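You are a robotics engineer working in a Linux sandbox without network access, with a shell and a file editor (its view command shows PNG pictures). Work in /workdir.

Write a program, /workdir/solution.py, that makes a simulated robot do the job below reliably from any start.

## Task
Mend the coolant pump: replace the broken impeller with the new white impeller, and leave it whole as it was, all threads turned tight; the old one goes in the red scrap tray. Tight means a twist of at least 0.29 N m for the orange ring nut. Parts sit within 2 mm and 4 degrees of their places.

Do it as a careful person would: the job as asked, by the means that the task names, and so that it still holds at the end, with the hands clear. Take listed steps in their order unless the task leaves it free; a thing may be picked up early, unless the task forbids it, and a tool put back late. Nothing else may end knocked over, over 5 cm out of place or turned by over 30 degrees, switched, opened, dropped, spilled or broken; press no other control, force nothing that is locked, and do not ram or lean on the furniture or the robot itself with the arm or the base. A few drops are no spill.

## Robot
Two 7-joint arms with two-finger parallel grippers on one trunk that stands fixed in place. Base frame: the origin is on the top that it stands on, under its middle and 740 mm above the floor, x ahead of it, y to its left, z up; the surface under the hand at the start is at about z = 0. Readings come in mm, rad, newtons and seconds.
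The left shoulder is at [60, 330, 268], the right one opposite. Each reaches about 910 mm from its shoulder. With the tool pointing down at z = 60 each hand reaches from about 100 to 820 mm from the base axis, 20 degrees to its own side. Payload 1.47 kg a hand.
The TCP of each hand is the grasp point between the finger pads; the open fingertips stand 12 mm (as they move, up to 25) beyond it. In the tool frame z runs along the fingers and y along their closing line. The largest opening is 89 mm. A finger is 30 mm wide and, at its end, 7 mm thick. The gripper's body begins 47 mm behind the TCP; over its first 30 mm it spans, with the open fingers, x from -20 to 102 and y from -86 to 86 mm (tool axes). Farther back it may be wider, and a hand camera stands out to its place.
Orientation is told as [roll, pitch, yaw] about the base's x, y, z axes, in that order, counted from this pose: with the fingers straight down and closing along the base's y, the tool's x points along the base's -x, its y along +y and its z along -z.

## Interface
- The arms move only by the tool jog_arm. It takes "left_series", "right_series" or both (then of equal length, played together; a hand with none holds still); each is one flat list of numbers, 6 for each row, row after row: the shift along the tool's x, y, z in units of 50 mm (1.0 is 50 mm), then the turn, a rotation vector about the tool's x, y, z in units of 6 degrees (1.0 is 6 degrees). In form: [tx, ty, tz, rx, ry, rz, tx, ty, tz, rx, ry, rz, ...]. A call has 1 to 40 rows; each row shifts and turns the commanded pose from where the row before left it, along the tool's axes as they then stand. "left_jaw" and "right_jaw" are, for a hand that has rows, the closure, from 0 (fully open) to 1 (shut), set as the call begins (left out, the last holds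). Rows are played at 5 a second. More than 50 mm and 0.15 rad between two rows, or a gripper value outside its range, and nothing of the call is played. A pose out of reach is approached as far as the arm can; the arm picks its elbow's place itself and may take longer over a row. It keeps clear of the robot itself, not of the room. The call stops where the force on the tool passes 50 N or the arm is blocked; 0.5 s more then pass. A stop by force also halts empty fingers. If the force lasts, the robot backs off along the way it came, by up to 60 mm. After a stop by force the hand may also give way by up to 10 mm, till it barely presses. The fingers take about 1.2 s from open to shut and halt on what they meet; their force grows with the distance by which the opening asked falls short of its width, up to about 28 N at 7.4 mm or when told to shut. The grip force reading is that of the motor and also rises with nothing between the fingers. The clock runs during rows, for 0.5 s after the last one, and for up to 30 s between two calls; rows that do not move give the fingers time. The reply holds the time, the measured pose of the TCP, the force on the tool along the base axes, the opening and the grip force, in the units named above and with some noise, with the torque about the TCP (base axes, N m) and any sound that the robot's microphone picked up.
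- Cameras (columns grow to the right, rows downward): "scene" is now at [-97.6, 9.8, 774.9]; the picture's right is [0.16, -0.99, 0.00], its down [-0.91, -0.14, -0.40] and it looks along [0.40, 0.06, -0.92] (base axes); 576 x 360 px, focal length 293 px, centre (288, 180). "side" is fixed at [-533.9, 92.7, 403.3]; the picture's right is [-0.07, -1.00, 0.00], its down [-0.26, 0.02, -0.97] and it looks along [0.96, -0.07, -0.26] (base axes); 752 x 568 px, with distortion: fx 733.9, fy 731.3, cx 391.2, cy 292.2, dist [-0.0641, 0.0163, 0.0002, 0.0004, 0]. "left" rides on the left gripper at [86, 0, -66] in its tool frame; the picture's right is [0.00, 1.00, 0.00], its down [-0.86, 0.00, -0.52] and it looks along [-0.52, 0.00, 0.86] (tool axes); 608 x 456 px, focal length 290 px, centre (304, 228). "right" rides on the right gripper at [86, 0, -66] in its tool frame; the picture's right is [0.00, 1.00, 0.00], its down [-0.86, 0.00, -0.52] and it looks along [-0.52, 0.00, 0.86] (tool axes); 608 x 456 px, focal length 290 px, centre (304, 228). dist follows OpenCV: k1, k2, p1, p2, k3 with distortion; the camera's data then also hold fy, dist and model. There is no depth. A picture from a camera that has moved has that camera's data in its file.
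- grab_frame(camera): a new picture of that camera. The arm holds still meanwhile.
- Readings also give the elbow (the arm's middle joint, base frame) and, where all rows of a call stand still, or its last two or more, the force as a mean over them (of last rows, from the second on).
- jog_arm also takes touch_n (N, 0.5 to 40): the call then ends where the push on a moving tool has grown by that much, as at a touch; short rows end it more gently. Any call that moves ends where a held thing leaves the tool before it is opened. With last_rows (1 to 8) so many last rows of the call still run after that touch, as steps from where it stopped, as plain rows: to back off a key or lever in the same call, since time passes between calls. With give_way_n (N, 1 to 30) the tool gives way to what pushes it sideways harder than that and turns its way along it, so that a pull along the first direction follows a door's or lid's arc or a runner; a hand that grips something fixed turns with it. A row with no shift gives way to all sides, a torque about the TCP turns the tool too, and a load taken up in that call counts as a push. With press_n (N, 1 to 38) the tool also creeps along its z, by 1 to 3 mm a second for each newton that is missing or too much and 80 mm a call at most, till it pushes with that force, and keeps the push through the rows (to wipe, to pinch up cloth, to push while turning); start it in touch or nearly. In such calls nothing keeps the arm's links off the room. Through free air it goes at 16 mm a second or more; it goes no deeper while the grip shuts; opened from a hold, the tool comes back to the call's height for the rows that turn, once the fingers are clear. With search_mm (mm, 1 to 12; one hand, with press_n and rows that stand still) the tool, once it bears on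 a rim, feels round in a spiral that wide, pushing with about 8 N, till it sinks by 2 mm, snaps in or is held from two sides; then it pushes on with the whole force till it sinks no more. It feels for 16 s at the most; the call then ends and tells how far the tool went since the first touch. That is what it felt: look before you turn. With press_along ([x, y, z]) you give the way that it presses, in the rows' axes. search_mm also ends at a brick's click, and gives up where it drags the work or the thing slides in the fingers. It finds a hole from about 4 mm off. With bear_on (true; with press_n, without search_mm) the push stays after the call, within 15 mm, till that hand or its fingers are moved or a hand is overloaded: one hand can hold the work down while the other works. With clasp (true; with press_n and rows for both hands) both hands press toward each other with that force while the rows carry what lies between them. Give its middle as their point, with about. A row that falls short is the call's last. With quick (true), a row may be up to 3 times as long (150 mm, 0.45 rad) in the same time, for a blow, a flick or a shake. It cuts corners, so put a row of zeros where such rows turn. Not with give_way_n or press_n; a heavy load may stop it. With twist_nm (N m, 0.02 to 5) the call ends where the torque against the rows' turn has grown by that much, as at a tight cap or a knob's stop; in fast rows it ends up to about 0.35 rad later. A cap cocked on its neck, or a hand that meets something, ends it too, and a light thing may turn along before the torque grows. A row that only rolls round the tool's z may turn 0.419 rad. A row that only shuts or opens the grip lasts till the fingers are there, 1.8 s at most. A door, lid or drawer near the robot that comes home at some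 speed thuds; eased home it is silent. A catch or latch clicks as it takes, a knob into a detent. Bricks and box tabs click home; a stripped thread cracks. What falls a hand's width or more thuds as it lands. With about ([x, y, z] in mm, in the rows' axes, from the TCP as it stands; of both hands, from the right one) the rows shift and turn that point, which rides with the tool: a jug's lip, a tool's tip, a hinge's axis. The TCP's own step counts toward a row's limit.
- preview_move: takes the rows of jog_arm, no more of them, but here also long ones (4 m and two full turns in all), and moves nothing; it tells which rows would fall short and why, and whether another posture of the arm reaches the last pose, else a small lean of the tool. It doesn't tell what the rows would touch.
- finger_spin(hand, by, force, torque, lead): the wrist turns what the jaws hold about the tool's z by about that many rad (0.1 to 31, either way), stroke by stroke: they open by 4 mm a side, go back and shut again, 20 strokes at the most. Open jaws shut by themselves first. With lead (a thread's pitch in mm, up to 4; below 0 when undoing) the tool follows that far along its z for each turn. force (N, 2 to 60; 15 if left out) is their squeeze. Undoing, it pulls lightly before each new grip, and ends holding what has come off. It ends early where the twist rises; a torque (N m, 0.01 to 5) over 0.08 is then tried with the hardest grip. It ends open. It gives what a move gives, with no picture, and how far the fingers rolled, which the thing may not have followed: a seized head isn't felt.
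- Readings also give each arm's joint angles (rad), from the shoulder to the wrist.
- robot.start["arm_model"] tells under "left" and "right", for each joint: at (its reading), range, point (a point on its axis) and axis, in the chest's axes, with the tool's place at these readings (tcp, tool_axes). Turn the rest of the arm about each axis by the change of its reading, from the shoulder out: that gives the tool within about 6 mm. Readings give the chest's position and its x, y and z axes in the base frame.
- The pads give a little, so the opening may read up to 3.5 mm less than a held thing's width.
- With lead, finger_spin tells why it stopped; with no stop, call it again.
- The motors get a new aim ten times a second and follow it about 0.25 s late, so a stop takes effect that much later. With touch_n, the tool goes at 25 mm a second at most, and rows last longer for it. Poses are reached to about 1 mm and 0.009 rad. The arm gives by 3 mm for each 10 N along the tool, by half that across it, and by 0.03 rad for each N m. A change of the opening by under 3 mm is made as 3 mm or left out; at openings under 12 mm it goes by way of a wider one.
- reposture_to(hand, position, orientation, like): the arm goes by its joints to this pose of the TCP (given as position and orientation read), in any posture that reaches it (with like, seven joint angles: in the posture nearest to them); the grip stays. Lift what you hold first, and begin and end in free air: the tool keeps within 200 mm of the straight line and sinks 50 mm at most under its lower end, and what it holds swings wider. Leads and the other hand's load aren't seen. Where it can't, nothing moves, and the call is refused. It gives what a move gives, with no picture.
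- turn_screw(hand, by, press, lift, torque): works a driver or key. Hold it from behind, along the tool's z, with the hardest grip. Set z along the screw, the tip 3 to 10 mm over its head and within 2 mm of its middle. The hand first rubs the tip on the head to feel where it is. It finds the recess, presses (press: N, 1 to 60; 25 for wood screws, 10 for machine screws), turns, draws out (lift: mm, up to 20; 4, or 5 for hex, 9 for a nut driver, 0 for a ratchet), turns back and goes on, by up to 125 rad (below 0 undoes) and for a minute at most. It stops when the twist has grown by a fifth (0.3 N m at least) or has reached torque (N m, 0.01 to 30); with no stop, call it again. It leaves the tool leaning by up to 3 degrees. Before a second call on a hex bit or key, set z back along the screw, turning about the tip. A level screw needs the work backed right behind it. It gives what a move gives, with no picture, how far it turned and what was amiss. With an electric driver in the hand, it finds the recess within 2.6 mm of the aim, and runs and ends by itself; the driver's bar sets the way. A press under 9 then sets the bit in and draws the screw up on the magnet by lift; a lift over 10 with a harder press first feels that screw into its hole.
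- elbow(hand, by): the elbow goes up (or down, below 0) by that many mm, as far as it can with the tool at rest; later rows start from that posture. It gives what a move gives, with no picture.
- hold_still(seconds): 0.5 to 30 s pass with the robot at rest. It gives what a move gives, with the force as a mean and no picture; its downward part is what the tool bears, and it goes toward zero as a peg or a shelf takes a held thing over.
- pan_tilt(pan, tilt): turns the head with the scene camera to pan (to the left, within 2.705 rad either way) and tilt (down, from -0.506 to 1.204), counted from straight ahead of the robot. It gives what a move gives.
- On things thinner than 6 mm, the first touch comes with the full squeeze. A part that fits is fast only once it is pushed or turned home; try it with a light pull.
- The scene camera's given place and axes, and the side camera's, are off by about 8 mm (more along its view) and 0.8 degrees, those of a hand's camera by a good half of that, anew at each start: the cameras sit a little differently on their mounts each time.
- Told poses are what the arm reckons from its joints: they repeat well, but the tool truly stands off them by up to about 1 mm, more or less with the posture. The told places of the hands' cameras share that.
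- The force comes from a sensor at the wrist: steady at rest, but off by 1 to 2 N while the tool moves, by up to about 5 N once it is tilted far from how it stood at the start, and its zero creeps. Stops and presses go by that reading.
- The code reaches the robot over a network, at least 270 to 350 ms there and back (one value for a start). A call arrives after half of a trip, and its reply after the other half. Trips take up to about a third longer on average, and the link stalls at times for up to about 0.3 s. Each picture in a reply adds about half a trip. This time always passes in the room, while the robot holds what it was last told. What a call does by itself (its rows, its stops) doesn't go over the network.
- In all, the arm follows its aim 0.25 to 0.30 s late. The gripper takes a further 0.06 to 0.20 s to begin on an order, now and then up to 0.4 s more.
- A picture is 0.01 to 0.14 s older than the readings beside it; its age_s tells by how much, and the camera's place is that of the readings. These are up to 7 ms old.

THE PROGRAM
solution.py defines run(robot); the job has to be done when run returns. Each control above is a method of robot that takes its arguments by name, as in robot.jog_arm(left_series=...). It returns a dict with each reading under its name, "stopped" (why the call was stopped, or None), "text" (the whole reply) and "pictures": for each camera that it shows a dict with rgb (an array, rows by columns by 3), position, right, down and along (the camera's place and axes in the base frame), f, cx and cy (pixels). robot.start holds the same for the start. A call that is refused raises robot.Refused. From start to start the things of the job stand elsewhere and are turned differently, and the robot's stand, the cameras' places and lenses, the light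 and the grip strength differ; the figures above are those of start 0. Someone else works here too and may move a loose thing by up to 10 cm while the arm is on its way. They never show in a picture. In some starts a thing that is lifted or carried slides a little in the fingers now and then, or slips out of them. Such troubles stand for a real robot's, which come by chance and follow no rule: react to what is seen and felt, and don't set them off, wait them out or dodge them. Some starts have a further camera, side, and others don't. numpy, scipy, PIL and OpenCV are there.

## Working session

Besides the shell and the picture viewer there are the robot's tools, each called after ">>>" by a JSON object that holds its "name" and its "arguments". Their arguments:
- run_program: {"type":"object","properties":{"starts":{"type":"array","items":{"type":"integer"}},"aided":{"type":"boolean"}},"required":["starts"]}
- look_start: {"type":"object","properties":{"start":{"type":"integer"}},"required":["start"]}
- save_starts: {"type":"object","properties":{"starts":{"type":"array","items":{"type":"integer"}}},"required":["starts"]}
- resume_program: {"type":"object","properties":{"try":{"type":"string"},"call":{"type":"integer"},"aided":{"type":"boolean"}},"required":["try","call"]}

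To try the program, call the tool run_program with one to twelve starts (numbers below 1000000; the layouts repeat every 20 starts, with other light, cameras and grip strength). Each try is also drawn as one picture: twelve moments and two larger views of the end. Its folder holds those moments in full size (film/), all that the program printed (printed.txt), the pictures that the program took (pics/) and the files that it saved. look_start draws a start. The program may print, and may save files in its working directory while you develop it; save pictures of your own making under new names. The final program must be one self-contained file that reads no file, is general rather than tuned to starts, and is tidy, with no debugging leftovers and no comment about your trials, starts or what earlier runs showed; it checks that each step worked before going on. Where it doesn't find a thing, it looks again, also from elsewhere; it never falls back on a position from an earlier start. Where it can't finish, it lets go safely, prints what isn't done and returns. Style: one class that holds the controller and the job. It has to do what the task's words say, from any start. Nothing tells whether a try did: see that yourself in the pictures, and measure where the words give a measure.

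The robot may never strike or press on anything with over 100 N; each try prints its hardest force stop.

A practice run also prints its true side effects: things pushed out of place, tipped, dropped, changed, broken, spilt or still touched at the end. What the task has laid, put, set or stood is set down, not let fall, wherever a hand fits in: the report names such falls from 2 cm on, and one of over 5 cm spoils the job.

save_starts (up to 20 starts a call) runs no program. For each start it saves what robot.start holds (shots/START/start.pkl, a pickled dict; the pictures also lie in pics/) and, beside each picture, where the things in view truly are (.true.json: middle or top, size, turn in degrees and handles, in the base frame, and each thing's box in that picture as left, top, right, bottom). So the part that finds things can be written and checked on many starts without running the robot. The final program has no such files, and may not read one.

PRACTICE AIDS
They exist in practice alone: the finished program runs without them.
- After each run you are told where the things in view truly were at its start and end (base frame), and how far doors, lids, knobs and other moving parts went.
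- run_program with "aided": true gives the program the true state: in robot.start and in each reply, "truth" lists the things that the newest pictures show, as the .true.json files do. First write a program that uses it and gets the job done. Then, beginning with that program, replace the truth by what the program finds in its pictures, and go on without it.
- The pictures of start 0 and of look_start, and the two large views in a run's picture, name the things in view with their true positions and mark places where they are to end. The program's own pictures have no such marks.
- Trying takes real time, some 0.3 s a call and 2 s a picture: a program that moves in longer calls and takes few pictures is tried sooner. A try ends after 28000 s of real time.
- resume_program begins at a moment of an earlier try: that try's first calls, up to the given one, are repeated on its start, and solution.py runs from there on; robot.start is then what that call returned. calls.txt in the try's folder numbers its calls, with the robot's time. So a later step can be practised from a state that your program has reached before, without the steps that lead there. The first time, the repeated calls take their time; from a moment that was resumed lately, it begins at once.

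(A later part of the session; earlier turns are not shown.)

```bash
cd /workdir; sed -n 420,830p dev/main.py
```

```text
    def around(self, yaw):
        return yaw + np.radians(np.arange(-300, 301, 30))

    def travel(self, goals, rise, opening=None, spared=(), extra=0.0):
        """Go to `rise` above the best of the goal poses and return that pose; None if there is no clear way."""
        self.raise_elbow()
        width = float(self.read("grip_width")) if opening is None else opening
        routes = self.routes(self.hand, self.read("joint angles"), self.pose(), goals, rise, width, spared, extra)
        refused = []
        for _, path in routes:
            if len(refused) >= 16:
                break
            if sum(np.abs(path[-1, 3:] - end).sum() < 0.1 for end in refused) >= 2:
                continue
            if self.allowed(path):
                self.move(path[0], path[1:13], path[15], opening=opening)
                return path[-1]
            refused.append(path[-1, 3:])
        return None

    def hover(self, height):
        """Go above the pump with the fingers open."""
        goals = np.array([(*self.pump[:2], height, yaw, 0) for yaw in self.around(self.pose()[3])])
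        if self.travel(goals, 0, FULL_OPENING) is None:
            raise RuntimeError("there is no clear way to the pump")

    def swing(self, hand, posture):
        """Take an arm to a posture by its joints, high above the bench."""
        tcp, axes, _, _ = self.chain(hand, posture[None])
        orientation = Rotation.from_matrix(axes[0] * (-1, 1, -1)).as_euler("xyz")
        self.state = self.robot.reposture_to(hand=hand, position=tcp[0].tolist(),
                                             orientation=orientation.tolist(), like=posture.tolist())
        if self.state["stopped"]:
            raise RuntimeError(f"the arm was held up: {self.state['stopped']}")

    def park(self, hand):
        self.swing(hand, UPRIGHT)
        self.parked[hand] = self.read("joint angles", hand)

    def ready(self, hand):
        """A posture with the fingers pointing down well above the bench, towards the pump."""
        away = self.pump[:2] - self.model[hand]["point"][0][:2]
        heading = np.arctan2(away[1], away[0])
        joints = np.array([heading * self.model[hand]["axis"][0][2], -0.45, 0, 2.15, 0, np.pi - 1.7, 0])
        return joints, np.r_[self.chain(hand, joints[None])[0][0], heading + np.pi, 0]

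    def stow(self):
        if self.hand:
            self.rise_to(340)
            self.park(self.hand)
            self.hand = None

    def use(self, hand):
        if hand != self.hand:
            self.stow()
            self.swing(hand, self.ready(hand)[0])
            self.hand = hand
        if hand not in self.mount:
            self.calibrate()
        self.pump = self.housing.foot = self.pump_seen[hand]

    def ease(self, hand, part, foot, axis=UP, place=None, leans=None):
        """What it costs a hand to take a part from some pose on to a place, for each lean of the fingers that it can."""
        joints, start = self.ready(hand)
        elbow_room = np.array([[*self.model[hand]["point"][0][:2], 450, 430]])
        cramped = self.gap_to_blocks(elbow_room, self.fixtures.get("panel", [])) < 0
        goals = self.grips(part, foot, axis, start[3], leans)
        routes = self.routes(hand, joints, start, goals, 40, self.gape(part), self.spared(foot, part),
                             2 * cramped + self.tolls(hand, part, axis, goals, place))
        return {path[-1, 4]: cost for cost, path in routes[::-1]}

    def effort(self, hand, part, place):
        return min(self.ease(hand, part, part.foot, part.axis, place).values(), default=np.inf)

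    def tolls(self, hand, part, axis, goals, place):
        """What it costs to go on to a place from each grip; dear if the part has to be left on the bench between."""
        if place and axis[2] < 0.95:
            ways = [self.settings(part, axis @ self.axes_of(goal), goal[4], "bench") for goal in goals]
            return np.array([min((cost + 4 * abs(lean) for lean, cost in way), default=40) for way in ways])
        if place in ("pump", "tray"):
            onward = self.ease(hand, part, self.destination(part, place))
            return np.array([onward.get(lean, 20) for lean in goals[:, 4]])
        return 0.0

    def destination(self, part, place):
        if place == "tray":
            return self.tray + TRAY_FLOOR * UP
        return self.pump + (part.seat + (LOOSE if part is self.nut else 0)) * UP

    # ------------------------------------------------------------------ pictures

    def photo(self, camera=None):
        camera = camera or self.hand
        return self.develop(self.robot.grab_frame(camera=camera)["pictures"][camera], camera)

    def develop(self, picture, camera):
        """A picture with its camera, its edge directions and what the fingers hide."""
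        view = SimpleNamespace(
            rgb=picture["rgb"], f=picture["f"], centre=np.array([picture["cx"], picture["cy"]]) - 0.5,
            told=(np.array(picture["position"]), np.c_[picture["right"], picture["down"], picture["along"]]))
        view.eye, view.axes = self.mounted(view, self.mount.get(camera, np.zeros(6)))
        soft = cv2.GaussianBlur(np.sqrt(view.rgb.astype(np.float32) / 255), (0, 0), 0.9)
        view.gx, view.gy = cv2.Sobel(soft, -1, 1, 0) / 8, cv2.Sobel(soft, -1, 0, 1) / 8
        xx, yy, xy = (cv2.GaussianBlur((a * b).sum(2), (0, 0), 0.8)
                      for a, b in ((view.gx, view.gx), (view.gy, view.gy), (view.gx, view.gy)))
        view.noise = max(float(np.sqrt(np.median(xx + yy))), 0.001)
        view.grain = np.dstack([xx - yy, 2 * xy]) / (xx + yy + (2.5 * view.noise) ** 2)[..., None]
        view.hidden = np.ones(view.rgb.shape[:2], np.uint8)
        view.hidden[3:-3, 3:-3] = 0
        if camera in HANDS:
            view.tool_axes = view.told[1] @ CAMERA_AXES.T
            view.tcp = view.told[0] - view.tool_axes @ CAMERA_PLACE
            self.hide_fingers(view, float(self.read("grip_width", camera)), 3 if camera in self.mount else 31)
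        view.grain[view.hidden > 0] = 0
        return view

    def hide_fingers(self, view, opening, margin):
        half, tip = opening / 2, self.finger_length(opening)
        pad = [(15.5, half, half + 8, tip, tip - 20), (15.5, half, half + 13, tip - 20, tip - 45)]
        link = [(18, half + 3, half + 26, tip - 38, tip - 55), (20, half + 6, half + 45, tip - 70, tip - 80)]
        mask = np.zeros_like(view.hidden)
        for side, boxes in itertools.product((-1, 1), (pad, link)):
            corners = np.array([(x, side * y, z) for wide, *span in boxes
                                for x in (-wide, wide) for y in span[:2] for z in span[2:]])
            pixels = self.project(view, view.tcp + corners @ view.tool_axes.T)
            cv2.fillConvexPoly(mask, cv2.convexHull(np.int32(pixels)), 1)
        view.hidden |= cv2.dilate(mask, np.ones((margin, margin), np.uint8))

    @staticmethod
    def mounted(view, offset):
        """Place and axes of a camera that sits off its told ones by a shift and a turn."""
        eye, axes = view.told
        return eye + axes @ offset[:3], axes @ Rotation.from_rotvec(offset[3:]).as_matrix()

    @staticmethod
    def project(view, points):
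        local = (points - view.eye) @ view.axes
        return view.centre + view.f * local[..., :2] / np.maximum(local[..., 2:], 1)

    @staticmethod
    def cast(view, pixels, height):
        """Where the rays through pixels meet a level plane."""
        rays = np.c_[(np.atleast_2d(pixels) - view.centre) / view.f, np.ones(len(np.atleast_2d(pixels)))] @ view.axes.T
        return view.eye + rays * (height - view.eye[2]) / np.minimum(rays[:, 2:], -1e-3)

    @staticmethod
    def sample(image, pixels):
        pixels = pixels.astype(np.float32)
        return cv2.remap(image, pixels[..., 0], pixels[..., 1], cv2.INTER_LINEAR)

    @staticmethod
    def colours(view):
        """Masks of the plain colours of the bench, judged against the white of the table."""
        rgb = cv2.GaussianBlur(view.rgb.astype(np.float32), (0, 0), 0.7) + 1
        pale = (rgb.min(2) > 0.86 * rgb.max(2)) & (rgb.min(2) > 70)
        white = np.median(rgb[pale], 0) if pale.mean() > 0.03 else np.ones(3)
        hue, colour, _ = cv2.split(cv2.cvtColor(np.float32(rgb / white), cv2.COLOR_RGB2HSV))
        lit = rgb.max(2) > 40
        return SimpleNamespace(
            mat=lit & (hue > 195) & (hue < 222) & (colour > 0.13) & (colour < 0.36),
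            blue=lit & (hue > 210) & (hue < 235) & (colour > 0.55),
            red=lit & ((hue < 14) | (hue > 345)) & (colour > 0.16),
            orange=lit & (hue >= 15) & (hue < 38) & (colour > 0.36))

    @staticmethod
    def blobs(mask, least):
        """Connected patches as arrays of pixels, the largest first."""
        _, labels, stats, _ = cv2.connectedComponentsWithStats(mask.astype(np.uint8))
        sizes = stats[1:, cv2.CC_STAT_AREA]
        return [np.argwhere(labels == i + 1)[:, ::-1] for i in np.argsort(-sizes) if sizes[i] >= least]

    # ------------------------------------------------------------------ fitting round shapes

    def outline(self, shape, foot, axis, eye):
        """Points and tangents of a shape's rims and flanks as seen from eye."""
        towards = eye - foot - axis * (axis @ (eye - foot))
        reach = max(np.linalg.norm(towards), 1e-6)
        frame = np.array([towards / reach, np.cross(axis, towards / reach), axis])
        points, tangents = [], []
        for radius, height in shape.rims:
            angle = np.linspace(0, 2 * np.pi, int(14 + 1.5 * radius), endpoint=False)
            points.append(np.c_[radius * np.cos(angle), radius * np.sin(angle), 0 * angle + height])
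            tangents.append(np.c_[-np.sin(angle), np.cos(angle), 0 * angle])
        for (radius, low, last, high), side in itertools.product(shape.sides, (-1, 1)):
            slope, heights = (last - radius) / (high - low), np.arange(low, high + 1, 2.5)
            angle = side * np.arccos(np.clip((radius + slope * (axis @ (eye - foot) - low)) / reach, -1, 1))
            spoke = np.array([np.cos(angle), np.sin(angle), 0])
            points.append(np.outer(radius + slope * (heights - low), spoke) + np.outer(heights, UP))
            tangents.append([UP + slope * spoke] * len(heights))
        return foot + np.vstack(points) @ frame, np.vstack(tangents) @ frame

    def in_sight(self, points, eye, solids):
        """Which points no solid, given as (shape, foot, axis), hides from eye."""
        rays = points[:, None] + self.unit(eye - points)[:, None] * np.arange(1, 75, 1.5)[:, None]
        clear = np.ones(len(points), bool)
        for shape, foot, axis in solids:
            height = (rays - foot) @ axis
            radius = np.sqrt(np.maximum(np.sum((rays - foot) ** 2, 2) - height ** 2, 0))
            rows, columns = np.clip(height * 4 + 40.5, 0, 599), np.clip(radius * 4 + 0.5, 0, 199)
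            clear &= ~shape.section[rows.astype(int), columns.astype(int)].any(1)
        return clear

    def solids(self, but):
        """What stands about and may hide the edges of a shape."""
        return [(s, s.foot, s.axis) for s in (*self.parts, self.housing) if s is not but and s.foot is not None]

    def normals(self, view, points, tangents):
        pixels = self.project(view, points)
        return pixels, self.unit(self.project(view, points + 0.2 * tangents) - pixels)[..., ::-1] * (1, -1)

    def agreement(self, view, shape, foot, axis, shifts=np.zeros((1, 3))):
        """How well the picture's edges run along a shape's outline, up to 1, for many shifts of it."""
        points, tangents = self.outline(shape, foot, axis, view.eye)
        shown = self.in_sight(points, view.eye, [(shape, foot, axis)])
        points, tangents = points[shown], tangents[shown]
        pixels, normals = self.normals(view, points, tangents)
        apart = np.sum((pixels[:, None] - pixels) ** 2, 2) * (np.linalg.norm(foot - view.eye) / view.f) ** 2
        weights = 1 / np.exp(-apart / 8).sum(1)
        whole = weights.sum()
        beside = [solid for solid in self.solids(shape) if np.linalg.norm((solid[1] - foot)[:2]) < 90]
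        shown = self.in_sight(points, view.eye, beside)
        if not shown.any():
            return np.zeros(len(shifts))
        (x, y), weights = normals[shown].T, weights[shown]
        pixels = self.project(view, points[shown] + shifts[:, None])
        wanted = np.c_[x * x - y * y, 2 * x * y] * weights[:, None]
        total = np.einsum("npk,pk->n", self.sample(view.grain, pixels), wanted)
        return total / np.maximum(self.sample(1 - view.hidden, pixels) @ weights, 0.5 * whole)

    def search(self, view, shape, poses, spans, plane=np.eye(3)[:2]):
        """The best (agreement, foot, axis) near some poses.

        spans tells how far to look along the plane's two directions and along the line of sight.
        """
        sight = poses[0][0] - view.eye
        steps = 1.6 * np.linalg.norm(sight) / view.f * np.array([1, 1, 5])
        grid = np.meshgrid(*[np.arange(-int(span / step), int(span / step) + 1) * step
                             for span, step in zip(spans, steps)])
        shifts = np.reshape(grid, (3, -1)).T @ np.vstack([plane, self.unit(sight)])
        best = (-1, *poses[0])
        for foot, axis in poses:
            scores = np.concatenate([self.agreement(view, shape, foot, axis, shifts[i:i + 20000])
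                                     for i in range(0, len(shifts), 20000)])
            if scores.max() > best[0]:
                best = (scores.max(), foot + shifts[scores.argmax()], axis)
        return best

    def nearest_edges(self, view, pixels, normals, reach):
        """Offsets along the normals to the most telling edge near each pixel, and their weights."""
        steps = np.arange(-reach, reach + 0.1, 0.5)
        line = pixels[:, None] + normals[:, None] * steps[:, None]
        gx, gy = self.sample(view.gx, line), self.sample(view.gy, line)
        across = np.linalg.norm(gx * normals[:, None, :1] + gy * normals[:, None, 1:], axis=2)
        square = across ** 2 > 0.8 * (gx ** 2 + gy ** 2).sum(2)
        before, here, after = across[:, :-2], across[:, 1:-1], across[:, 2:]
        peaks = (here >= before) & (here > after) & square[:, 1:-1]
        merit = peaks * np.sqrt(here) * np.exp(-(steps[1:-1] / reach) ** 2)
        pick = np.arange(len(pixels)), merit.argmax(1)
        bend = np.minimum(before[pick] - 2 * here[pick] + after[pick], -1e-9)
        offsets = steps[1:-1][pick[1]] + peaks[pick] * 0.25 * (before[pick] - after[pick]) / bend
        weights = peaks[pick] * np.minimum(here[pick] / (6 * view.noise), 1)
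        return offsets, weights * (self.sample(view.hidden, pixels[:, None])[:, 0] == 0)

    def refine(self, scene, values, spread, start=None, reaches=(4, 3, 2.5, 2, 2)):
        """Fit numbers, known to within spread, so that outlines lie on edges.

        scene(values) lists the sightings as (view, shape, foot, axis).
        """
        prior, values = values, values if start is None else start
        for reach in reaches:
            edges, weights = [], []
            for view, shape, foot, axis in scene(values):
                points, tangents = self.outline(shape, foot, axis, view.eye)
                pixels, normals = self.normals(view, points, tangents)
                offsets, weight = self.nearest_edges(view, pixels, normals, reach)
                edges.append((pixels + normals * offsets[:, None], normals))
                weights.append(weight * self.in_sight(points, view.eye, [(shape, foot, axis), *self.solids(shape)]))

            def misses(trial):
                return np.concatenate([
                    np.sum((self.project(view, self.outline(*rest, view.eye)[0]) - pixels) * normals, 1)
                    for (view, *rest), (pixels, normals) in zip(scene(trial), edges)])

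            miss, change = misses(values), np.zeros(len(values))
            slopes = np.transpose([(misses(values + 1e-3 * nudge) - miss) * 1e3 for nudge in np.diag(spread)])
            for _ in range(6):
                trust = np.concatenate(weights) / (1 + ((miss + slopes @ change) / (reach / 4)) ** 2)
                change = -np.linalg.solve(slopes.T @ (slopes * trust[:, None]) + np.eye(len(values)),
                                          slopes.T @ (trust * miss) + (values - prior) / spread)
            values = values + change * spread
        return values

    def settle(self, views, shape, start, prior, spread, frame=np.eye(3)):
        """Fine fit of one shape to some pictures, from a start pose, as (agreement, foot, axis).

        spread tells how far it may shift along and turn about the frame's axes from its prior pose.
        """
        half = shape.height / 2

        def placed(values):
            axis = Rotation.from_rotvec(frame @ values[3:]).apply(prior[1])
            return prior[0] + frame @ values[:3] + half * (prior[1] - axis), axis

        shift = start[0] - prior[0] + half * (start[1] - prior[1])
        values = self.refine(lambda v: [(view, shape, *placed(v)) for view in views], np.zeros(6), np.array(spread),
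                             np.r_[shift @ frame, np.cross(prior[1], start[1]) @ frame])
        return (np.mean([self.agreement(view, shape, *placed(values)) for view in views]), *placed(values))

    def look_round(self):
        """Pictures of what is under the hand from three sides."""
        low, high = self.free_turn()
        low, views = max(low, high - 4.4), []
        for angle in (low, (high - low) / 2, (high - low) / 2):
            self.roll(angle)
            views.append(self.photo())
        return views

    def calibrate(self):
        """Look at the pump from several sides to learn its axis and how the hand camera is mounted."""
        shapes = [part for part in (self.nut, self.cover) if part.place == "pump"] or [self.housing]
        shape, first = shapes[0], not self.mount
        self.hover(215)
        views = [self.photo()]
        score, foot, _ = self.search(views[0], shape, [(shape.foot, UP)], (35, 35, 0))
        if score < 0.3:
            raise RuntimeError("the pump is not where it seemed to be")
        if first:
            self.shift_scene(foot - shape.foot)
        self.move((*self.pump[:2], 185, self.pose()[3], 0))
        views += self.look_round()
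        sightings = [self.search(view, shape, [(shape.foot, UP)], (18, 18, 10))[1] for view in views]
        lines = np.vstack([np.c_[-view.told[1], np.eye(3)[:, :2]] for view in views])
        wanted = np.concatenate([foot - (0, 0, shape.foot[2]) for foot in sightings])
        guess = np.linalg.lstsq(lines, wanted, rcond=None)[0]

        def scene(values):
            for view in views:
                view.eye, view.axes = self.mounted(view, values[:6])
            return [(view, s, np.r_[values[6 + 2 * i:8 + 2 * i], s.foot[2]], UP)
                    for view in views for i, s in enumerate(shapes)]

        centres = np.tile(guess[3:], len(shapes))
        values = self.refine(scene, np.r_[np.zeros(6), centres], np.r_[[5] * 3, [0.008] * 3, [5] * len(centres)],
                             np.r_[guess[:3], 0, 0, 0, centres], (6, 4, 3, 2.5, 2, 2))
        if min(self.agreement(*sighting)[0] for sighting in scene(values)) < 0.3:
            raise RuntimeError("the hand camera could not be calibrated")
        self.mount[self.hand], self.pump_seen[self.hand] = values[:6], np.r_[values[6:8], 0]
        if first:
            self.shift_scene(self.pump_seen[self.hand] - self.pump)

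    def shift_scene(self, shift):
        """Move all that the scene camera found by its error at the pump."""
        shift = shift * (1, 1, 0)
        self.pump, self.tray, self.mat = self.pump + shift, self.tray + shift, np.float32(self.mat + shift[:2])
        for block in itertools.chain(*self.fixtures.values()):
            block[:2] += shift[:2]
        for shape in (*self.parts, self.housing):
            if shape.foot is not None:
                shape.foot = shape.foot + shift

    # ------------------------------------------------------------------ finding things

    def survey(self):
        """With both arms out of the way, find the things on the bench from the head."""
        for hand in HANDS:
            self.park(hand)
        for pan in (0.1, 0.6, -0.4):
            self.state = self.robot.pan_tilt(pan=pan, tilt=1.15)
            if self.read_bench(self.photo("scene")):
                if pan != 0.1:
                    self.state = self.robot.pan_tilt(pan=0.1, tilt=1.15)
                return
        raise RuntimeError("the pump and the tray were not found")

    def read_bench(self, view):
        masks = self.colours(view)
        patches = self.blobs(cv2.morphologyEx(np.uint8(masks.mat), cv2.MORPH_OPEN, np.ones((5, 5))), 150)
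        spots = [(blob.min(0) + blob.max(0)) / 2 for blob in self.blobs(masks.orange, 18)]
        if not patches or not spots or not self.find_tray(view):
            return False
        cloth = np.vstack([self.cast(view, patch, 0)[:, :2] for patch in patches if len(patch) > len(patches[0]) / 6])
        self.mat = cv2.convexHull(np.float32(cloth))[:, 0]
        surround = cv2.blur(np.float32(masks.mat), (61, 61))
        spots.sort(key=lambda spot: -surround[int(spot[1]), int(spot[0])])
        self.pump = self.cast(view, spots[0], NUT["seat"] + 6)[0] * (1, 1, 0)
        if cv2.pointPolygonTest(self.mat, tuple(self.pump[:2]), True) < 30:
            return False
        self.housing.foot = self.pump
        for part in (self.nut, self.cover, self.old):
            part.foot = self.pump + part.seat * UP
        along = self.unit(self.tray - self.pump)
        angle = np.arctan2(along[1], along[0])
        self.fixtures["pump"] = [self.block(self.pump, 12, 4, (48, 38), angle), self.block(self.pump, 75, 37),
                                 self.block(self.pump, 120, 29),
                                 self.block(self.pump - 52 * along, 102, 9, (8, 0), angle)]
        self.find_leaflet(view, spots[1:])
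        for patch in self.blobs(masks.blue, 2500)[:1]:
            back = np.cross(along, UP) * np.sign(np.cross(along, UP) @ self.pump)
            near = np.percentile(self.cast(view, patch, 0) @ back, 0.5) - 25
            self.fixtures["panel"] = [self.block(back * (near + 500), 2000, 0, (2000, 500), angle)]
        return True

    def find_tray(self, view):
        """Match the tray's rectangle to the red in a picture."""
        ticks = np.arange(-800, 800, 4.0)
        plane = np.dstack([*np.meshgrid(ticks + 300, ticks), np.full((len(ticks),) * 2, 18.0)])
        votes = np.where(self.colours(view).red, 1, -1) * (1 - view.hidden)
        votes = self.sample(np.float32(votes), self.project(view, plane))
        x, y = np.meshgrid(*[np.arange(-112, 113, 4.0)] * 2)
        best = (0, None, None)
```

```bash
cd /workdir; sed -n 830,1200p dev/main.py
```

```text
        best = (0, None, None)
        for angle in np.radians(np.arange(0, 180, 5)):
            out = np.maximum(np.abs(x * np.cos(angle) + y * np.sin(angle)) - 77,
                             np.abs(y * np.cos(angle) - x * np.sin(angle)) - 57)
            pattern = np.where(out < 0, 1, np.where(out < 16, -1, 0))
            scores = cv2.filter2D(votes, -1, np.float32(pattern / np.abs(pattern).sum()))
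            if scores.max() > best[0]:
                best = (scores.max(), plane.reshape(-1, 3)[scores.argmax()] * (1, 1, 0), angle)
        if best[0] < 0.45:
            return False
        _, self.tray, self.tray_angle = best
        self.fixtures["tray"] = [
            self.block(self.tray[:2] + out * np.array([np.cos(angle), np.sin(angle)]), 30, 4, (0, half), angle)
            for angle, out, half in zip(self.tray_angle + np.arange(4) * np.pi / 2, (73, 53) * 2, (53, 73) * 2)]
        return True

    def find_leaflet(self, view, spots):
        """Place the standing leaflet by the two large orange figures in its lower row."""
        figures = [self.cast(view, spot, 55)[0] * (1, 1, 0) for spot in spots]
        pairs = [(abs(np.linalg.norm(a - b) - 270), a, b) for a, b in itertools.combinations(figures, 2)]
        pairs = [pair for pair in pairs if pair[0] < 25]
        if pairs:
            _, a, b = min(pairs, key=lambda pair: pair[0])
            back = self.unit(np.cross(a - b, UP))
            back *= np.sign(back @ (a - self.pump))
            self.fixtures["leaflet"] = [
                self.block((a + b) / 2 + back * (front + 165) / 2, top, 0, ((165 - front) / 2, 218),
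                           np.arctan2(back[1], back[0]))
                for front, top in ((-46, 45), (-18, 90), (10, 135), (38, 180), (66, 225), (94, 270))]
        else:
            self.fixtures["leaflet"] = [self.block(figure, 270, 120) for figure in figures]

    def right_colour(self, view, part, foot, axis):
        """Whether both halves of a part's picture are orange or brown, or else grey or white, as they should be."""
        rows, columns = np.argwhere(cv2.erode(part.section, np.ones((7, 7))))[::13].T
        heights, sides = rows / 4 - 10, columns / 4 * (-1) ** np.arange(len(rows))
        points = foot + np.outer(heights, axis) + np.outer(sides, self.unit(np.cross(axis, view.eye - foot)))
        pixels = self.project(view, points)[None]
        shown = self.in_sight(points, view.eye, self.solids(part)) & (self.sample(1 - view.hidden, pixels)[0] > 0)
        red, green, blue = self.sample(cv2.GaussianBlur(view.rgb + np.float32(1), (0, 0), 1.2), pixels)[0].T
        if part in (self.nut, self.old):
            right = (red > 1.35 * blue) & (green - blue > 0.18 * (red - blue))
        else:
            right = (red < 1.45 * blue) & (red > 0.55 * blue)
        bright = np.percentile(view.rgb, 90)
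        if shown.sum() < 20 or (part is self.new and np.percentile(green[shown], 85) < bright / 3):
            return False
        halves = [shown & (upper == (heights > 0.6 * part.height)) for upper in (False, True)]
        return all(right[half].mean() > 0.55 for half in halves if half.sum() > 8)

    def without_mouth(self, view):
        """A picture with the edges of the pump's mouth taken out, as they are easily mistaken for a part's."""
        turn = np.linspace(0, 2 * np.pi, 40)
        rims = [self.pump + np.c_[radius * np.cos(turn), radius * np.sin(turn), 0 * turn + 119] for radius in (19, 26)]
        mouth = cv2.fillPoly(np.zeros_like(view.hidden), [np.int32(self.project(view, rim)) for rim in rims], 1)
        return SimpleNamespace(**{**vars(view), "grain": view.grain * (1 - mouth[..., None])})

    def fit_freely(self, view, part):
        """The best fit near its last pose for a part that may lean on something."""
        view, spans = (self.without_mouth(view), (4, 4, 0)) if self.at_pump(part.foot) else (view, (12, 12, 16))
        start = self.search(view, part, [(part.foot, part.axis)], spans)[1:]
        return self.settle([view], part, start, start, (4, 4, 4, 0.08, 0.08, 0.15))

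    def fit_at_rest(self, view, part, foot, axis, span):
        """The best fit near a pose for a part that rests on the bench, in the tray or on the pump's axis."""
        if self.at_pump(foot):
            heights = [height for height in foot[2] + np.arange(-8, 8.1) if height > part.seat - 1.5] or [part.seat]
            poses = [(self.pump + height * UP, UP) for height in heights]
            start = self.search(view if part is self.cover else self.without_mouth(view), part, poses, (1.5, 1.5, 0))[1:]
            return self.settle([view], part, start, (np.r_[self.pump[:2], start[0][2]], UP),
                               (0.5, 0.5, 2, 0.012, 0.012, 0.012))
        spot = self.ground(part, foot, axis)
        spot[2] = TRAY_FLOOR if self.in_tray(spot) else 0
        axis = self.fallen(part, axis)
        turns = (0, -0.15, 0.15) if abs(axis[2]) < 0.99 else (0,)
        axes = [Rotation.from_rotvec(turn * UP).apply(axis) for turn in turns]
        start = self.search(view, part, [(self.resting(part, spot, a), a) for a in axes], (span, span, 0))[1:]
        return self.settle([view], part, start, start, (3, 3, 0.7, 0.008, 0.008, 0.1))

    def choose(self, views, part, fits, least):
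        """Note the best of some fits as a part's pose; False if none of them will do."""
        for score, foot, axis in sorted(fits, key=lambda fit: -fit[0]):
            if score > least and np.mean([self.right_colour(view, part, foot, axis) for view in views]) > 0.5:
                part.foot, part.axis = foot, axis
                return True
        return False

    def spot(self, view, part):
        """Find a part near its last pose; True and noted if it is there."""
        fits = [self.fit_at_rest(view, part, part.foot, part.axis, 12)]
        if fits[0][0] < part.faint + 0.25:
            score, foot, axis = self.fit_freely(view, part)
            fits.append((score - 0.1, foot, axis))
        return self.choose([view], part, fits, part.faint)

    def spot_on_pump(self, views, part):
        """Look in pictures from several sides whether a part has fallen onto the pump; True and noted if it has."""
        plain = [self.without_mouth(view) for view in views]
        shifts = np.reshape(np.meshgrid(*[np.arange(-6, 6.1, 1.5)] * 2, np.arange(-3, 3.1, 2)), (3, -1)).T
        axes = [axis for ring in range(6) for axis in self.tilted([0.1 * ring], max(6 * ring, 1))]
        starts = []
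        for axis, height in itertools.product(axes, (2, 10, 18, 26)):
            foot = self.pump + (part.seat + part.belly + height) * UP - part.belly * axis
            scores = sum(self.agreement(view, part, foot, axis, shifts) for view in plain)
            starts.append((scores.max(), (foot + shifts[scores.argmax()], axis)))
        starts.sort(key=lambda start: -start[0])
        fits = [self.settle(plain, part, start, start, (3, 3, 3, 0.06, 0.06, 0.06)) for _, start in starts[:4]]
        return self.choose(views, part, fits, 0.26)

    def open_to(self, eye, spots):
        """Which spots just above the bench nothing known hides from eye."""
        lines = spots[:, None] + (eye - spots)[:, None] * np.r_[0, np.geomspace(0.03, 0.9, 14)][:, None]
        balls = np.concatenate([lines, np.zeros((*lines.shape[:2], 1))], 2)
        return self.gap_to_blocks(balls, self.room_blocks() + self.robot_blocks()) > 0

    def scan(self, view, part, least, ruled_out):
        """Look for a part on the bench anywhere in a picture, and give its foot and axis if it is there."""
        ticks = np.arange(-420, 421, 2.5)
        plane = np.dstack([*np.meshgrid(ticks + view.eye[0], ticks + view.eye[1]), np.full((len(ticks),) * 2, 16.0)])
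        bare = self.open_to(view.eye, plane[::4, ::4].reshape(-1, 3)).reshape(plane[::4, ::4].shape[:2])
        bare = cv2.resize(np.float32(bare), plane.shape[:2])
        grain = self.sample(view.grain, self.project(view, plane)) * bare[..., None]
        grain *= np.linalg.norm(grain, axis=2, keepdims=True)
        curly = (cv2.GaussianBlur(np.linalg.norm(grain, axis=2), (0, 0), 6)
                 - np.linalg.norm(cv2.GaussianBlur(grain, (0, 0), 6), axis=2))
        peaks = (curly == cv2.dilate(curly, np.ones((13, 13)))) & (curly > 0.03) & (bare > 0.5)
        taken = self.room_blocks(["pump"]) + self.robot_blocks() + [self.block(self.pump, 75, 40)]
        taken += [self.block(spot, 75, 12) for spot in ruled_out]
        best, tilts = (least, None), (0,) if part.last is None else part.rests
        for spot, tilt in itertools.product(plane[peaks][np.argsort(-curly[peaks])[:8]] * (1, 1, 0), tilts):
            poses = [(self.resting(part, spot, axis), axis) for axis in self.tilted([tilt], 24)]
            score, foot, axis = self.search(view, part, poses, (24, 24, 0))
            if score > best[0] - 0.12 and self.right_colour(view, part, foot, axis):
                score, foot, axis = self.fit_at_rest(view, part, foot, axis, 4)
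                middle = np.r_[self.ground(part, foot, axis)[:2], 8, 0]
                if score > best[0] and self.gap_to_blocks(middle[None], taken) > 0:
                    best = score, (foot, axis)
        return best[1]

    def overlooked(self, pose, spots):
        """Which spots the hand camera shows well from a tool pose."""
        axes = self.axes_of(pose)
        eye = pose[:3] + axes @ CAMERA_PLACE
        right, down, along = ((spots - eye) @ axes @ CAMERA_AXES).T
        shown = (np.abs(right) < 0.8 * along) & (down > -0.62 * along) & (down < 0.12 * along)
        shown[shown] = self.open_to(eye, spots[shown])
        return shown

    def overlook(self, aim, height, spots, chances):
        """Take the hand camera to where it shows the most likely spots round aim; False if it cannot."""
        goals = np.array([(aim[0] + x, aim[1] + y, height, yaw, 0) for yaw in self.around(self.pose()[3])[::2]
                          for x, y in 0.45 * height * np.array([(0, 0), (1, 0), (-1, 0), (0, 1), (0, -1)])])
        gains = np.array([chances[self.overlooked(goal, spots)].sum() for goal in goals])
        goals, gains = goals[gains > 0], gains[gains > 0]
        return len(goals) > 0 and self.travel(goals, 0, FULL_OPENING, extra=-8 * gains / gains.max()) is not None

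    def follow_up(self, part, least, ruled_out):
        """Look for a part from here, and at what is found from closer by; True and noted if it is the part."""
        found = self.scan(self.photo(), part, least, ruled_out)
        for _ in range(4):
            if not found:
                break
            lead = self.ground(part, *found)
            near = any(self.overlook(lead, height, lead[None] + 20 * UP, np.ones(1)) for height in (170, 240))
            found = near and self.scan(self.photo(), part, least - 0.04, ruled_out)
            if found and np.linalg.norm(self.ground(part, *found) - lead) < 15:
                part.foot, part.axis = found
                return True
            ruled_out.append(lead)
        return False

    def sweep(self, part, least):
        """Look over the bench with one hand and then the other, beginning where a part was last."""
        centre = self.pump if part.last is None else part.last
        ticks = np.arange(-630, 631, 30.0)
        unseen = np.array([self.pump + (x, y, 20) for x in ticks for y in ticks if np.hypot(x, y) < 630])
        unseen = unseen[self.gap_to_blocks(np.c_[unseen, np.full(len(unseen), 12)][:, None],
                                           self.room_blocks() + self.robot_blocks()) > 0]
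        for hand in sorted(HANDS, key=lambda hand: hand != self.hand):
            spots, ruled_out = unseen, []
            for _ in range(14):
                reach = np.linalg.norm(spots[:, :2] - self.model[hand]["point"][0][:2], axis=1)
                chances = np.exp(-np.linalg.norm((spots - centre)[:, :2], axis=1) / 110) * (reach < 780)
                if not chances.any():
                    break
                self.use(hand)
                aim, doubts = spots[chances.argmax()], len(ruled_out)
                if not self.overlook(aim, 280, spots, chances):
                    spots = spots[np.linalg.norm(spots - aim, axis=1) > 120]
                    continue
                pose = self.pose()
                if self.follow_up(part, least, ruled_out):
                    return True
                if len(ruled_out) == doubts:
                    unseen = unseen[~self.overlooked(pose, unseen)]
                    spots = spots[~self.overlooked(pose, spots) & (np.linalg.norm(spots - aim, axis=1) > 20)]
        return False

    def look_for(self, part):
        """Find a part that is missing: on the pump if it was lost near there, else on the bench."""
        if part.last is not None and part.last[2] > 60 and np.linalg.norm((part.last - self.pump)[:2]) < 120:
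            self.hover(195)
            if self.spot_on_pump(self.look_round(), part):
                part.place = "astray"
                return
        if not any(self.sweep(part, part.faint + margin) for margin in (0.12, 0.04)):
            raise RuntimeError(f"the {part.name} was not found")
        part.place = "astray" if self.in_tray(self.ground(part, part.foot, part.axis)) else "bench"

    def measure_load(self, view, earlier):
        """Look how the held part sits between the fingers, by the edges that have stayed put in two pictures."""
        part, frame = self.held, view.tool_axes
        stayed = np.sum(view.grain * earlier.grain, 2) / (np.sum(view.grain ** 2, 2) + 1e-3)
        stayed = np.clip(1.5 * stayed, 0, 1)[..., None]
        view = SimpleNamespace(**{**vars(view), **{name: stayed * vars(view)[name] for name in ("gx", "gy", "grain")}})
        prior = view.tcp + frame @ part.in_hand[0], frame @ part.in_hand[1]
        pinch = prior[0] + np.mean(part.shank) * prior[1] - 4 * UP
        axes = [Rotation.from_rotvec(turn * frame[:, 1]).apply(prior[1]) for turn in np.arange(-0.48, 0.5, 0.06)]
        start = self.search(view, part, [(pinch - np.mean(part.shank) * axis, axis) for axis in axes],
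                            (13, 1, 11), np.array([view.axes[:, 1], frame[:, 1]]))[1:]
        slid = self.settle([view], part, start, start, (3, 0.7, 3, 0.005, 0.04, 0.005), frame)
        still = self.settle([view], part, prior, prior, (0.4, 0.7, 0.4, 0.005, 0.01, 0.005), frame)
        doubt = 0.04 + 0.005 * np.linalg.norm(slid[1] - still[1])
        score, foot, axis = slid if slid[0] > still[0] + doubt else still
        if score > 0.35:
            part.in_hand = frame.T @ (foot - view.tcp), frame.T @ axis

    # ------------------------------------------------------------------ handling parts

    def gape(self, part):
        return ROUGH_OPENING if self.rough else part.opening

    def grips(self, *arguments):
        return np.reshape((self.rough_grips if self.rough else self.shank_grips)(*arguments), (-1, 5))

    def rough_grips(self, part, foot, axis, yaw, leans=None):
        """Tool poses that take a toppled part round its belly: across it, end to end or askew."""
        belly, floor = foot + part.belly * axis, self.ground(part, foot, axis)[2] + 3
        yaws = yaw + (np.arctan2(axis[1], axis[0]) - yaw) % (np.pi / 4) + np.pi / 4 * np.arange(-7, 7)
        radii, heights = np.transpose(part.rims)
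        poses = []
        for turn, lean in itertools.product(yaws, LEANS if leans is None else leans):
            _, closing, fingers = self.axes_of(np.array([0, 0, 0, turn, lean])).T
            centres, spans = (heights - part.belly) * (axis @ closing), radii * np.linalg.norm(np.cross(axis, closing))
            middle = belly + closing * ((centres + spans).max() + (centres - spans).min()) / 2
            depth = min((belly[2] - floor - 15 * abs(np.sin(lean))) / np.cos(lean), 20)
            if depth > 4:
                poses.append((*(middle + fingers * (depth - self.finger_length(0))), turn, lean))
        return poses

    def shank_grips(self, part, foot, axis, yaw, leans=None):
        """Tool poses that take a part by as much of its shank as they can, from all sides that allow it."""
        upright = axis[2] > 0.95
        yaws = self.around(yaw)
        if abs(axis[2]) < 0.95:
            yaws = yaw + (np.arctan2(axis[1], axis[0]) - yaw) % np.pi + np.pi * np.arange(-2, 2)
        if leans is None:
            leans = LEANS if upright else np.arange(-0.75, 1.1, 0.15)
        floor = foot[2] + part.tips if upright else self.ground(part, foot, axis)[2] + 2.5
        tip = self.finger_length(part.width)
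        shank = foot + np.outer(np.arange(part.shank[0], part.shank[1] + 0.1), axis)
        corners = np.array([(x, 0, z) for x in (-15, 15) for z in (tip, tip - 45)])
        offsets = np.array([(x, 0, tip - depth) for x in np.arange(-12, 13, 1.5) for depth in np.arange(-8, 22, 0.5)])
        poses = []
        for turn, lean in itertools.product(yaws, leans):
            axes = self.axes_of(np.array([0, 0, 0, turn, lean]))
            tcp = shank.mean(0) - offsets @ axes.T
            pads = tcp[:, None] + corners @ axes.T
            clear = (pads[..., 2] >= floor - 1e-6) & (((pads - foot) @ axis >= part.shank[0]) | (part is self.nut))
            x, _, z = np.moveaxis((shank - tcp[:, None]) @ axes, 2, 0)
            taken = np.clip(np.minimum(12 - np.abs(x), tip - z), 0, 1).sum(1)
            merit = clear.all(1) * (taken - np.abs(offsets - (0, 0, tip - 15)) @ (0.2, 0, 0.01))
            if merit.max() > 4:
                poses.append((*tcp[merit.argmax()], turn, lean))
        return poses

    def grip_here(self, part):
        """The grip on a part that is nearest to how the hand stands."""
        here = self.pose()
        poses = self.grips(part, part.foot, part.axis, here[3], [here[4] * (abs(here[4]) > 0.04)])
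        poses = poses[np.abs(poses[:, 3] - here[3]) < 0.4]
        if not len(poses):
            raise RuntimeError(f"the {part.name} does not lie as it seemed to")
        return poses[0]

    @staticmethod
    def slant(held):
        """The lean at which a part is upright whose axis in the tool frame is held."""
        return np.arctan2(held[0], -held[2])

    def settings(self, part, held, lean, place):
        """Leans at which to set down a part whose axis in the tool frame is held, as (lean, cost)."""
        if self.rough and abs(held[1]) > 0.3:
            return [(lean, 36 - 5 * abs(held[1]))]
        slant = self.slant(held)
        tilts = [(0.0, 0.0)]
        if place != "pump":
            tilts = [(side * (rest + off * part.sway), (14 if place == "bench" else 1) * i + 5 * abs(off) * part.sway)
                     for i, rest in enumerate(part.rests) for off in (0, 0.5, 1) for side in (-1, 1)]
        leans = {round((slant + tilt + np.pi) % (2 * np.pi) - np.pi, 6): cost for tilt, cost in tilts}
        options = sorted(((lean, cost) for lean, cost in leans.items() if -0.85 < lean < 1.25),
                         key=lambda option: option[1] + 3 * abs(option[0]))
        return options[:1 if abs(slant) < 0.6 else 4]

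    def holding_at(self, spot, yaw, lean):
        """The tool pose at which the held part rests on a spot."""
        axes = self.axes_of(np.array([0, 0, 0, yaw, lean]))
        offset, axis = self.held.in_hand
        return np.r_[self.resting(self.held, spot, axes @ axis) - axes @ offset, yaw, lean]

    def reach_for(self, part, place=None):
        """Bring the open fingers round a part, in a grip that suits the place it goes to."""
        goals = self.grips(part, part.foot, part.axis, self.pose()[3], None if place else LEANS[:1])
        extra = self.tolls(self.hand, part, part.axis, goals, place)
        spot = self.ground(part, part.foot, part.axis)
        rise = max(part.height, 53 - spot[2]) - (part.tips if part.axis[2] > 0.95 else 3) + 14
        if self.travel(goals, rise, self.gape(part), self.spared(spot, part), extra) is None:
            raise RuntimeError(f"there is no clear way to the {part.name}")
        for stage in ("over", "round"):
            last = part.foot
            if not self.spot(self.photo(), part):
                part.foot, part.last = None, last
                raise RuntimeError(f"the {part.name} is not where it was")
            if np.linalg.norm(part.foot - last) > (15 if stage == "over" else 6):
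                raise RuntimeError(f"the {part.name} has moved")
            goal = self.grip_here(part)
            if stage == "over":
                self.move(np.r_[goal[:2], self.pose()[2], goal[3:]])
            if self.move(goal, step=5, touch=6):
                raise RuntimeError(f"the fingers met something on their way to the {part.name}")

    def close_on(self, part):
        self.grip(0)
        width = self.read("grip_width")
        if not (width > 8 if self.rough else abs(width - part.width) < 4):
            self.grip(self.gape(part))
            raise RuntimeError(f"the fingers missed the {part.name}")
        tcp, axes = self.tool()
        kept = (1, self.rough, 1)
        part.in_hand = axes.T @ (part.foot - tcp) * kept, self.unit(axes.T @ part.axis * kept)

    def lift_out(self, part):
        """Lift the gripped part clear of what it stood in or on."""
        spot, before = self.ground(part, part.foot, part.axis), part.place
        self.held, part.foot, part.place = part, None, "hand"
        if self.move(self.lifted(20 if self.at_pump(spot) else 6), step=5, touch=12):
            self.release(before)
            raise RuntimeError(f"the {part.name} is stuck")
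        self.move(self.lifted(max(self.brim(spot) + 20 - self.ground(part, *self.load())[2], 0)), step=25)

    def brim(self, spot):
        """The height that a load has to pass at a spot."""
        if not self.at_pump(spot):
            return 30 if self.in_tray(spot) else 10
        tops = [p.foot[2] + p.height for p in self.parts if p.foot is not None and self.at_pump(p.foot)]
        return max([self.housing.height, *tops])

    def release(self, place):
        part = self.held
        part.foot, part.axis = self.load()
        part.place, self.held = place, None
        self.grip(self.gape(part))
        self.rough = False

    def free_spots(self, part, failed):
        """Places on the mat with room for a part and for the hand round it, the best first."""
        low, high = self.mat.min(0), self.mat.max(0)
        spots = np.array([(x, y, 0) for x in np.arange(low[0], high[0], 15) for y in np.arange(low[1], high[1], 15)
                          if cv2.pointPolygonTest(self.mat, (x, y), True) > part.radius + 8
                          and not self.in_tray(np.array([x, y, 0]))])
        balls = np.c_[spots + UP, np.zeros(len(spots))][:, None]
```

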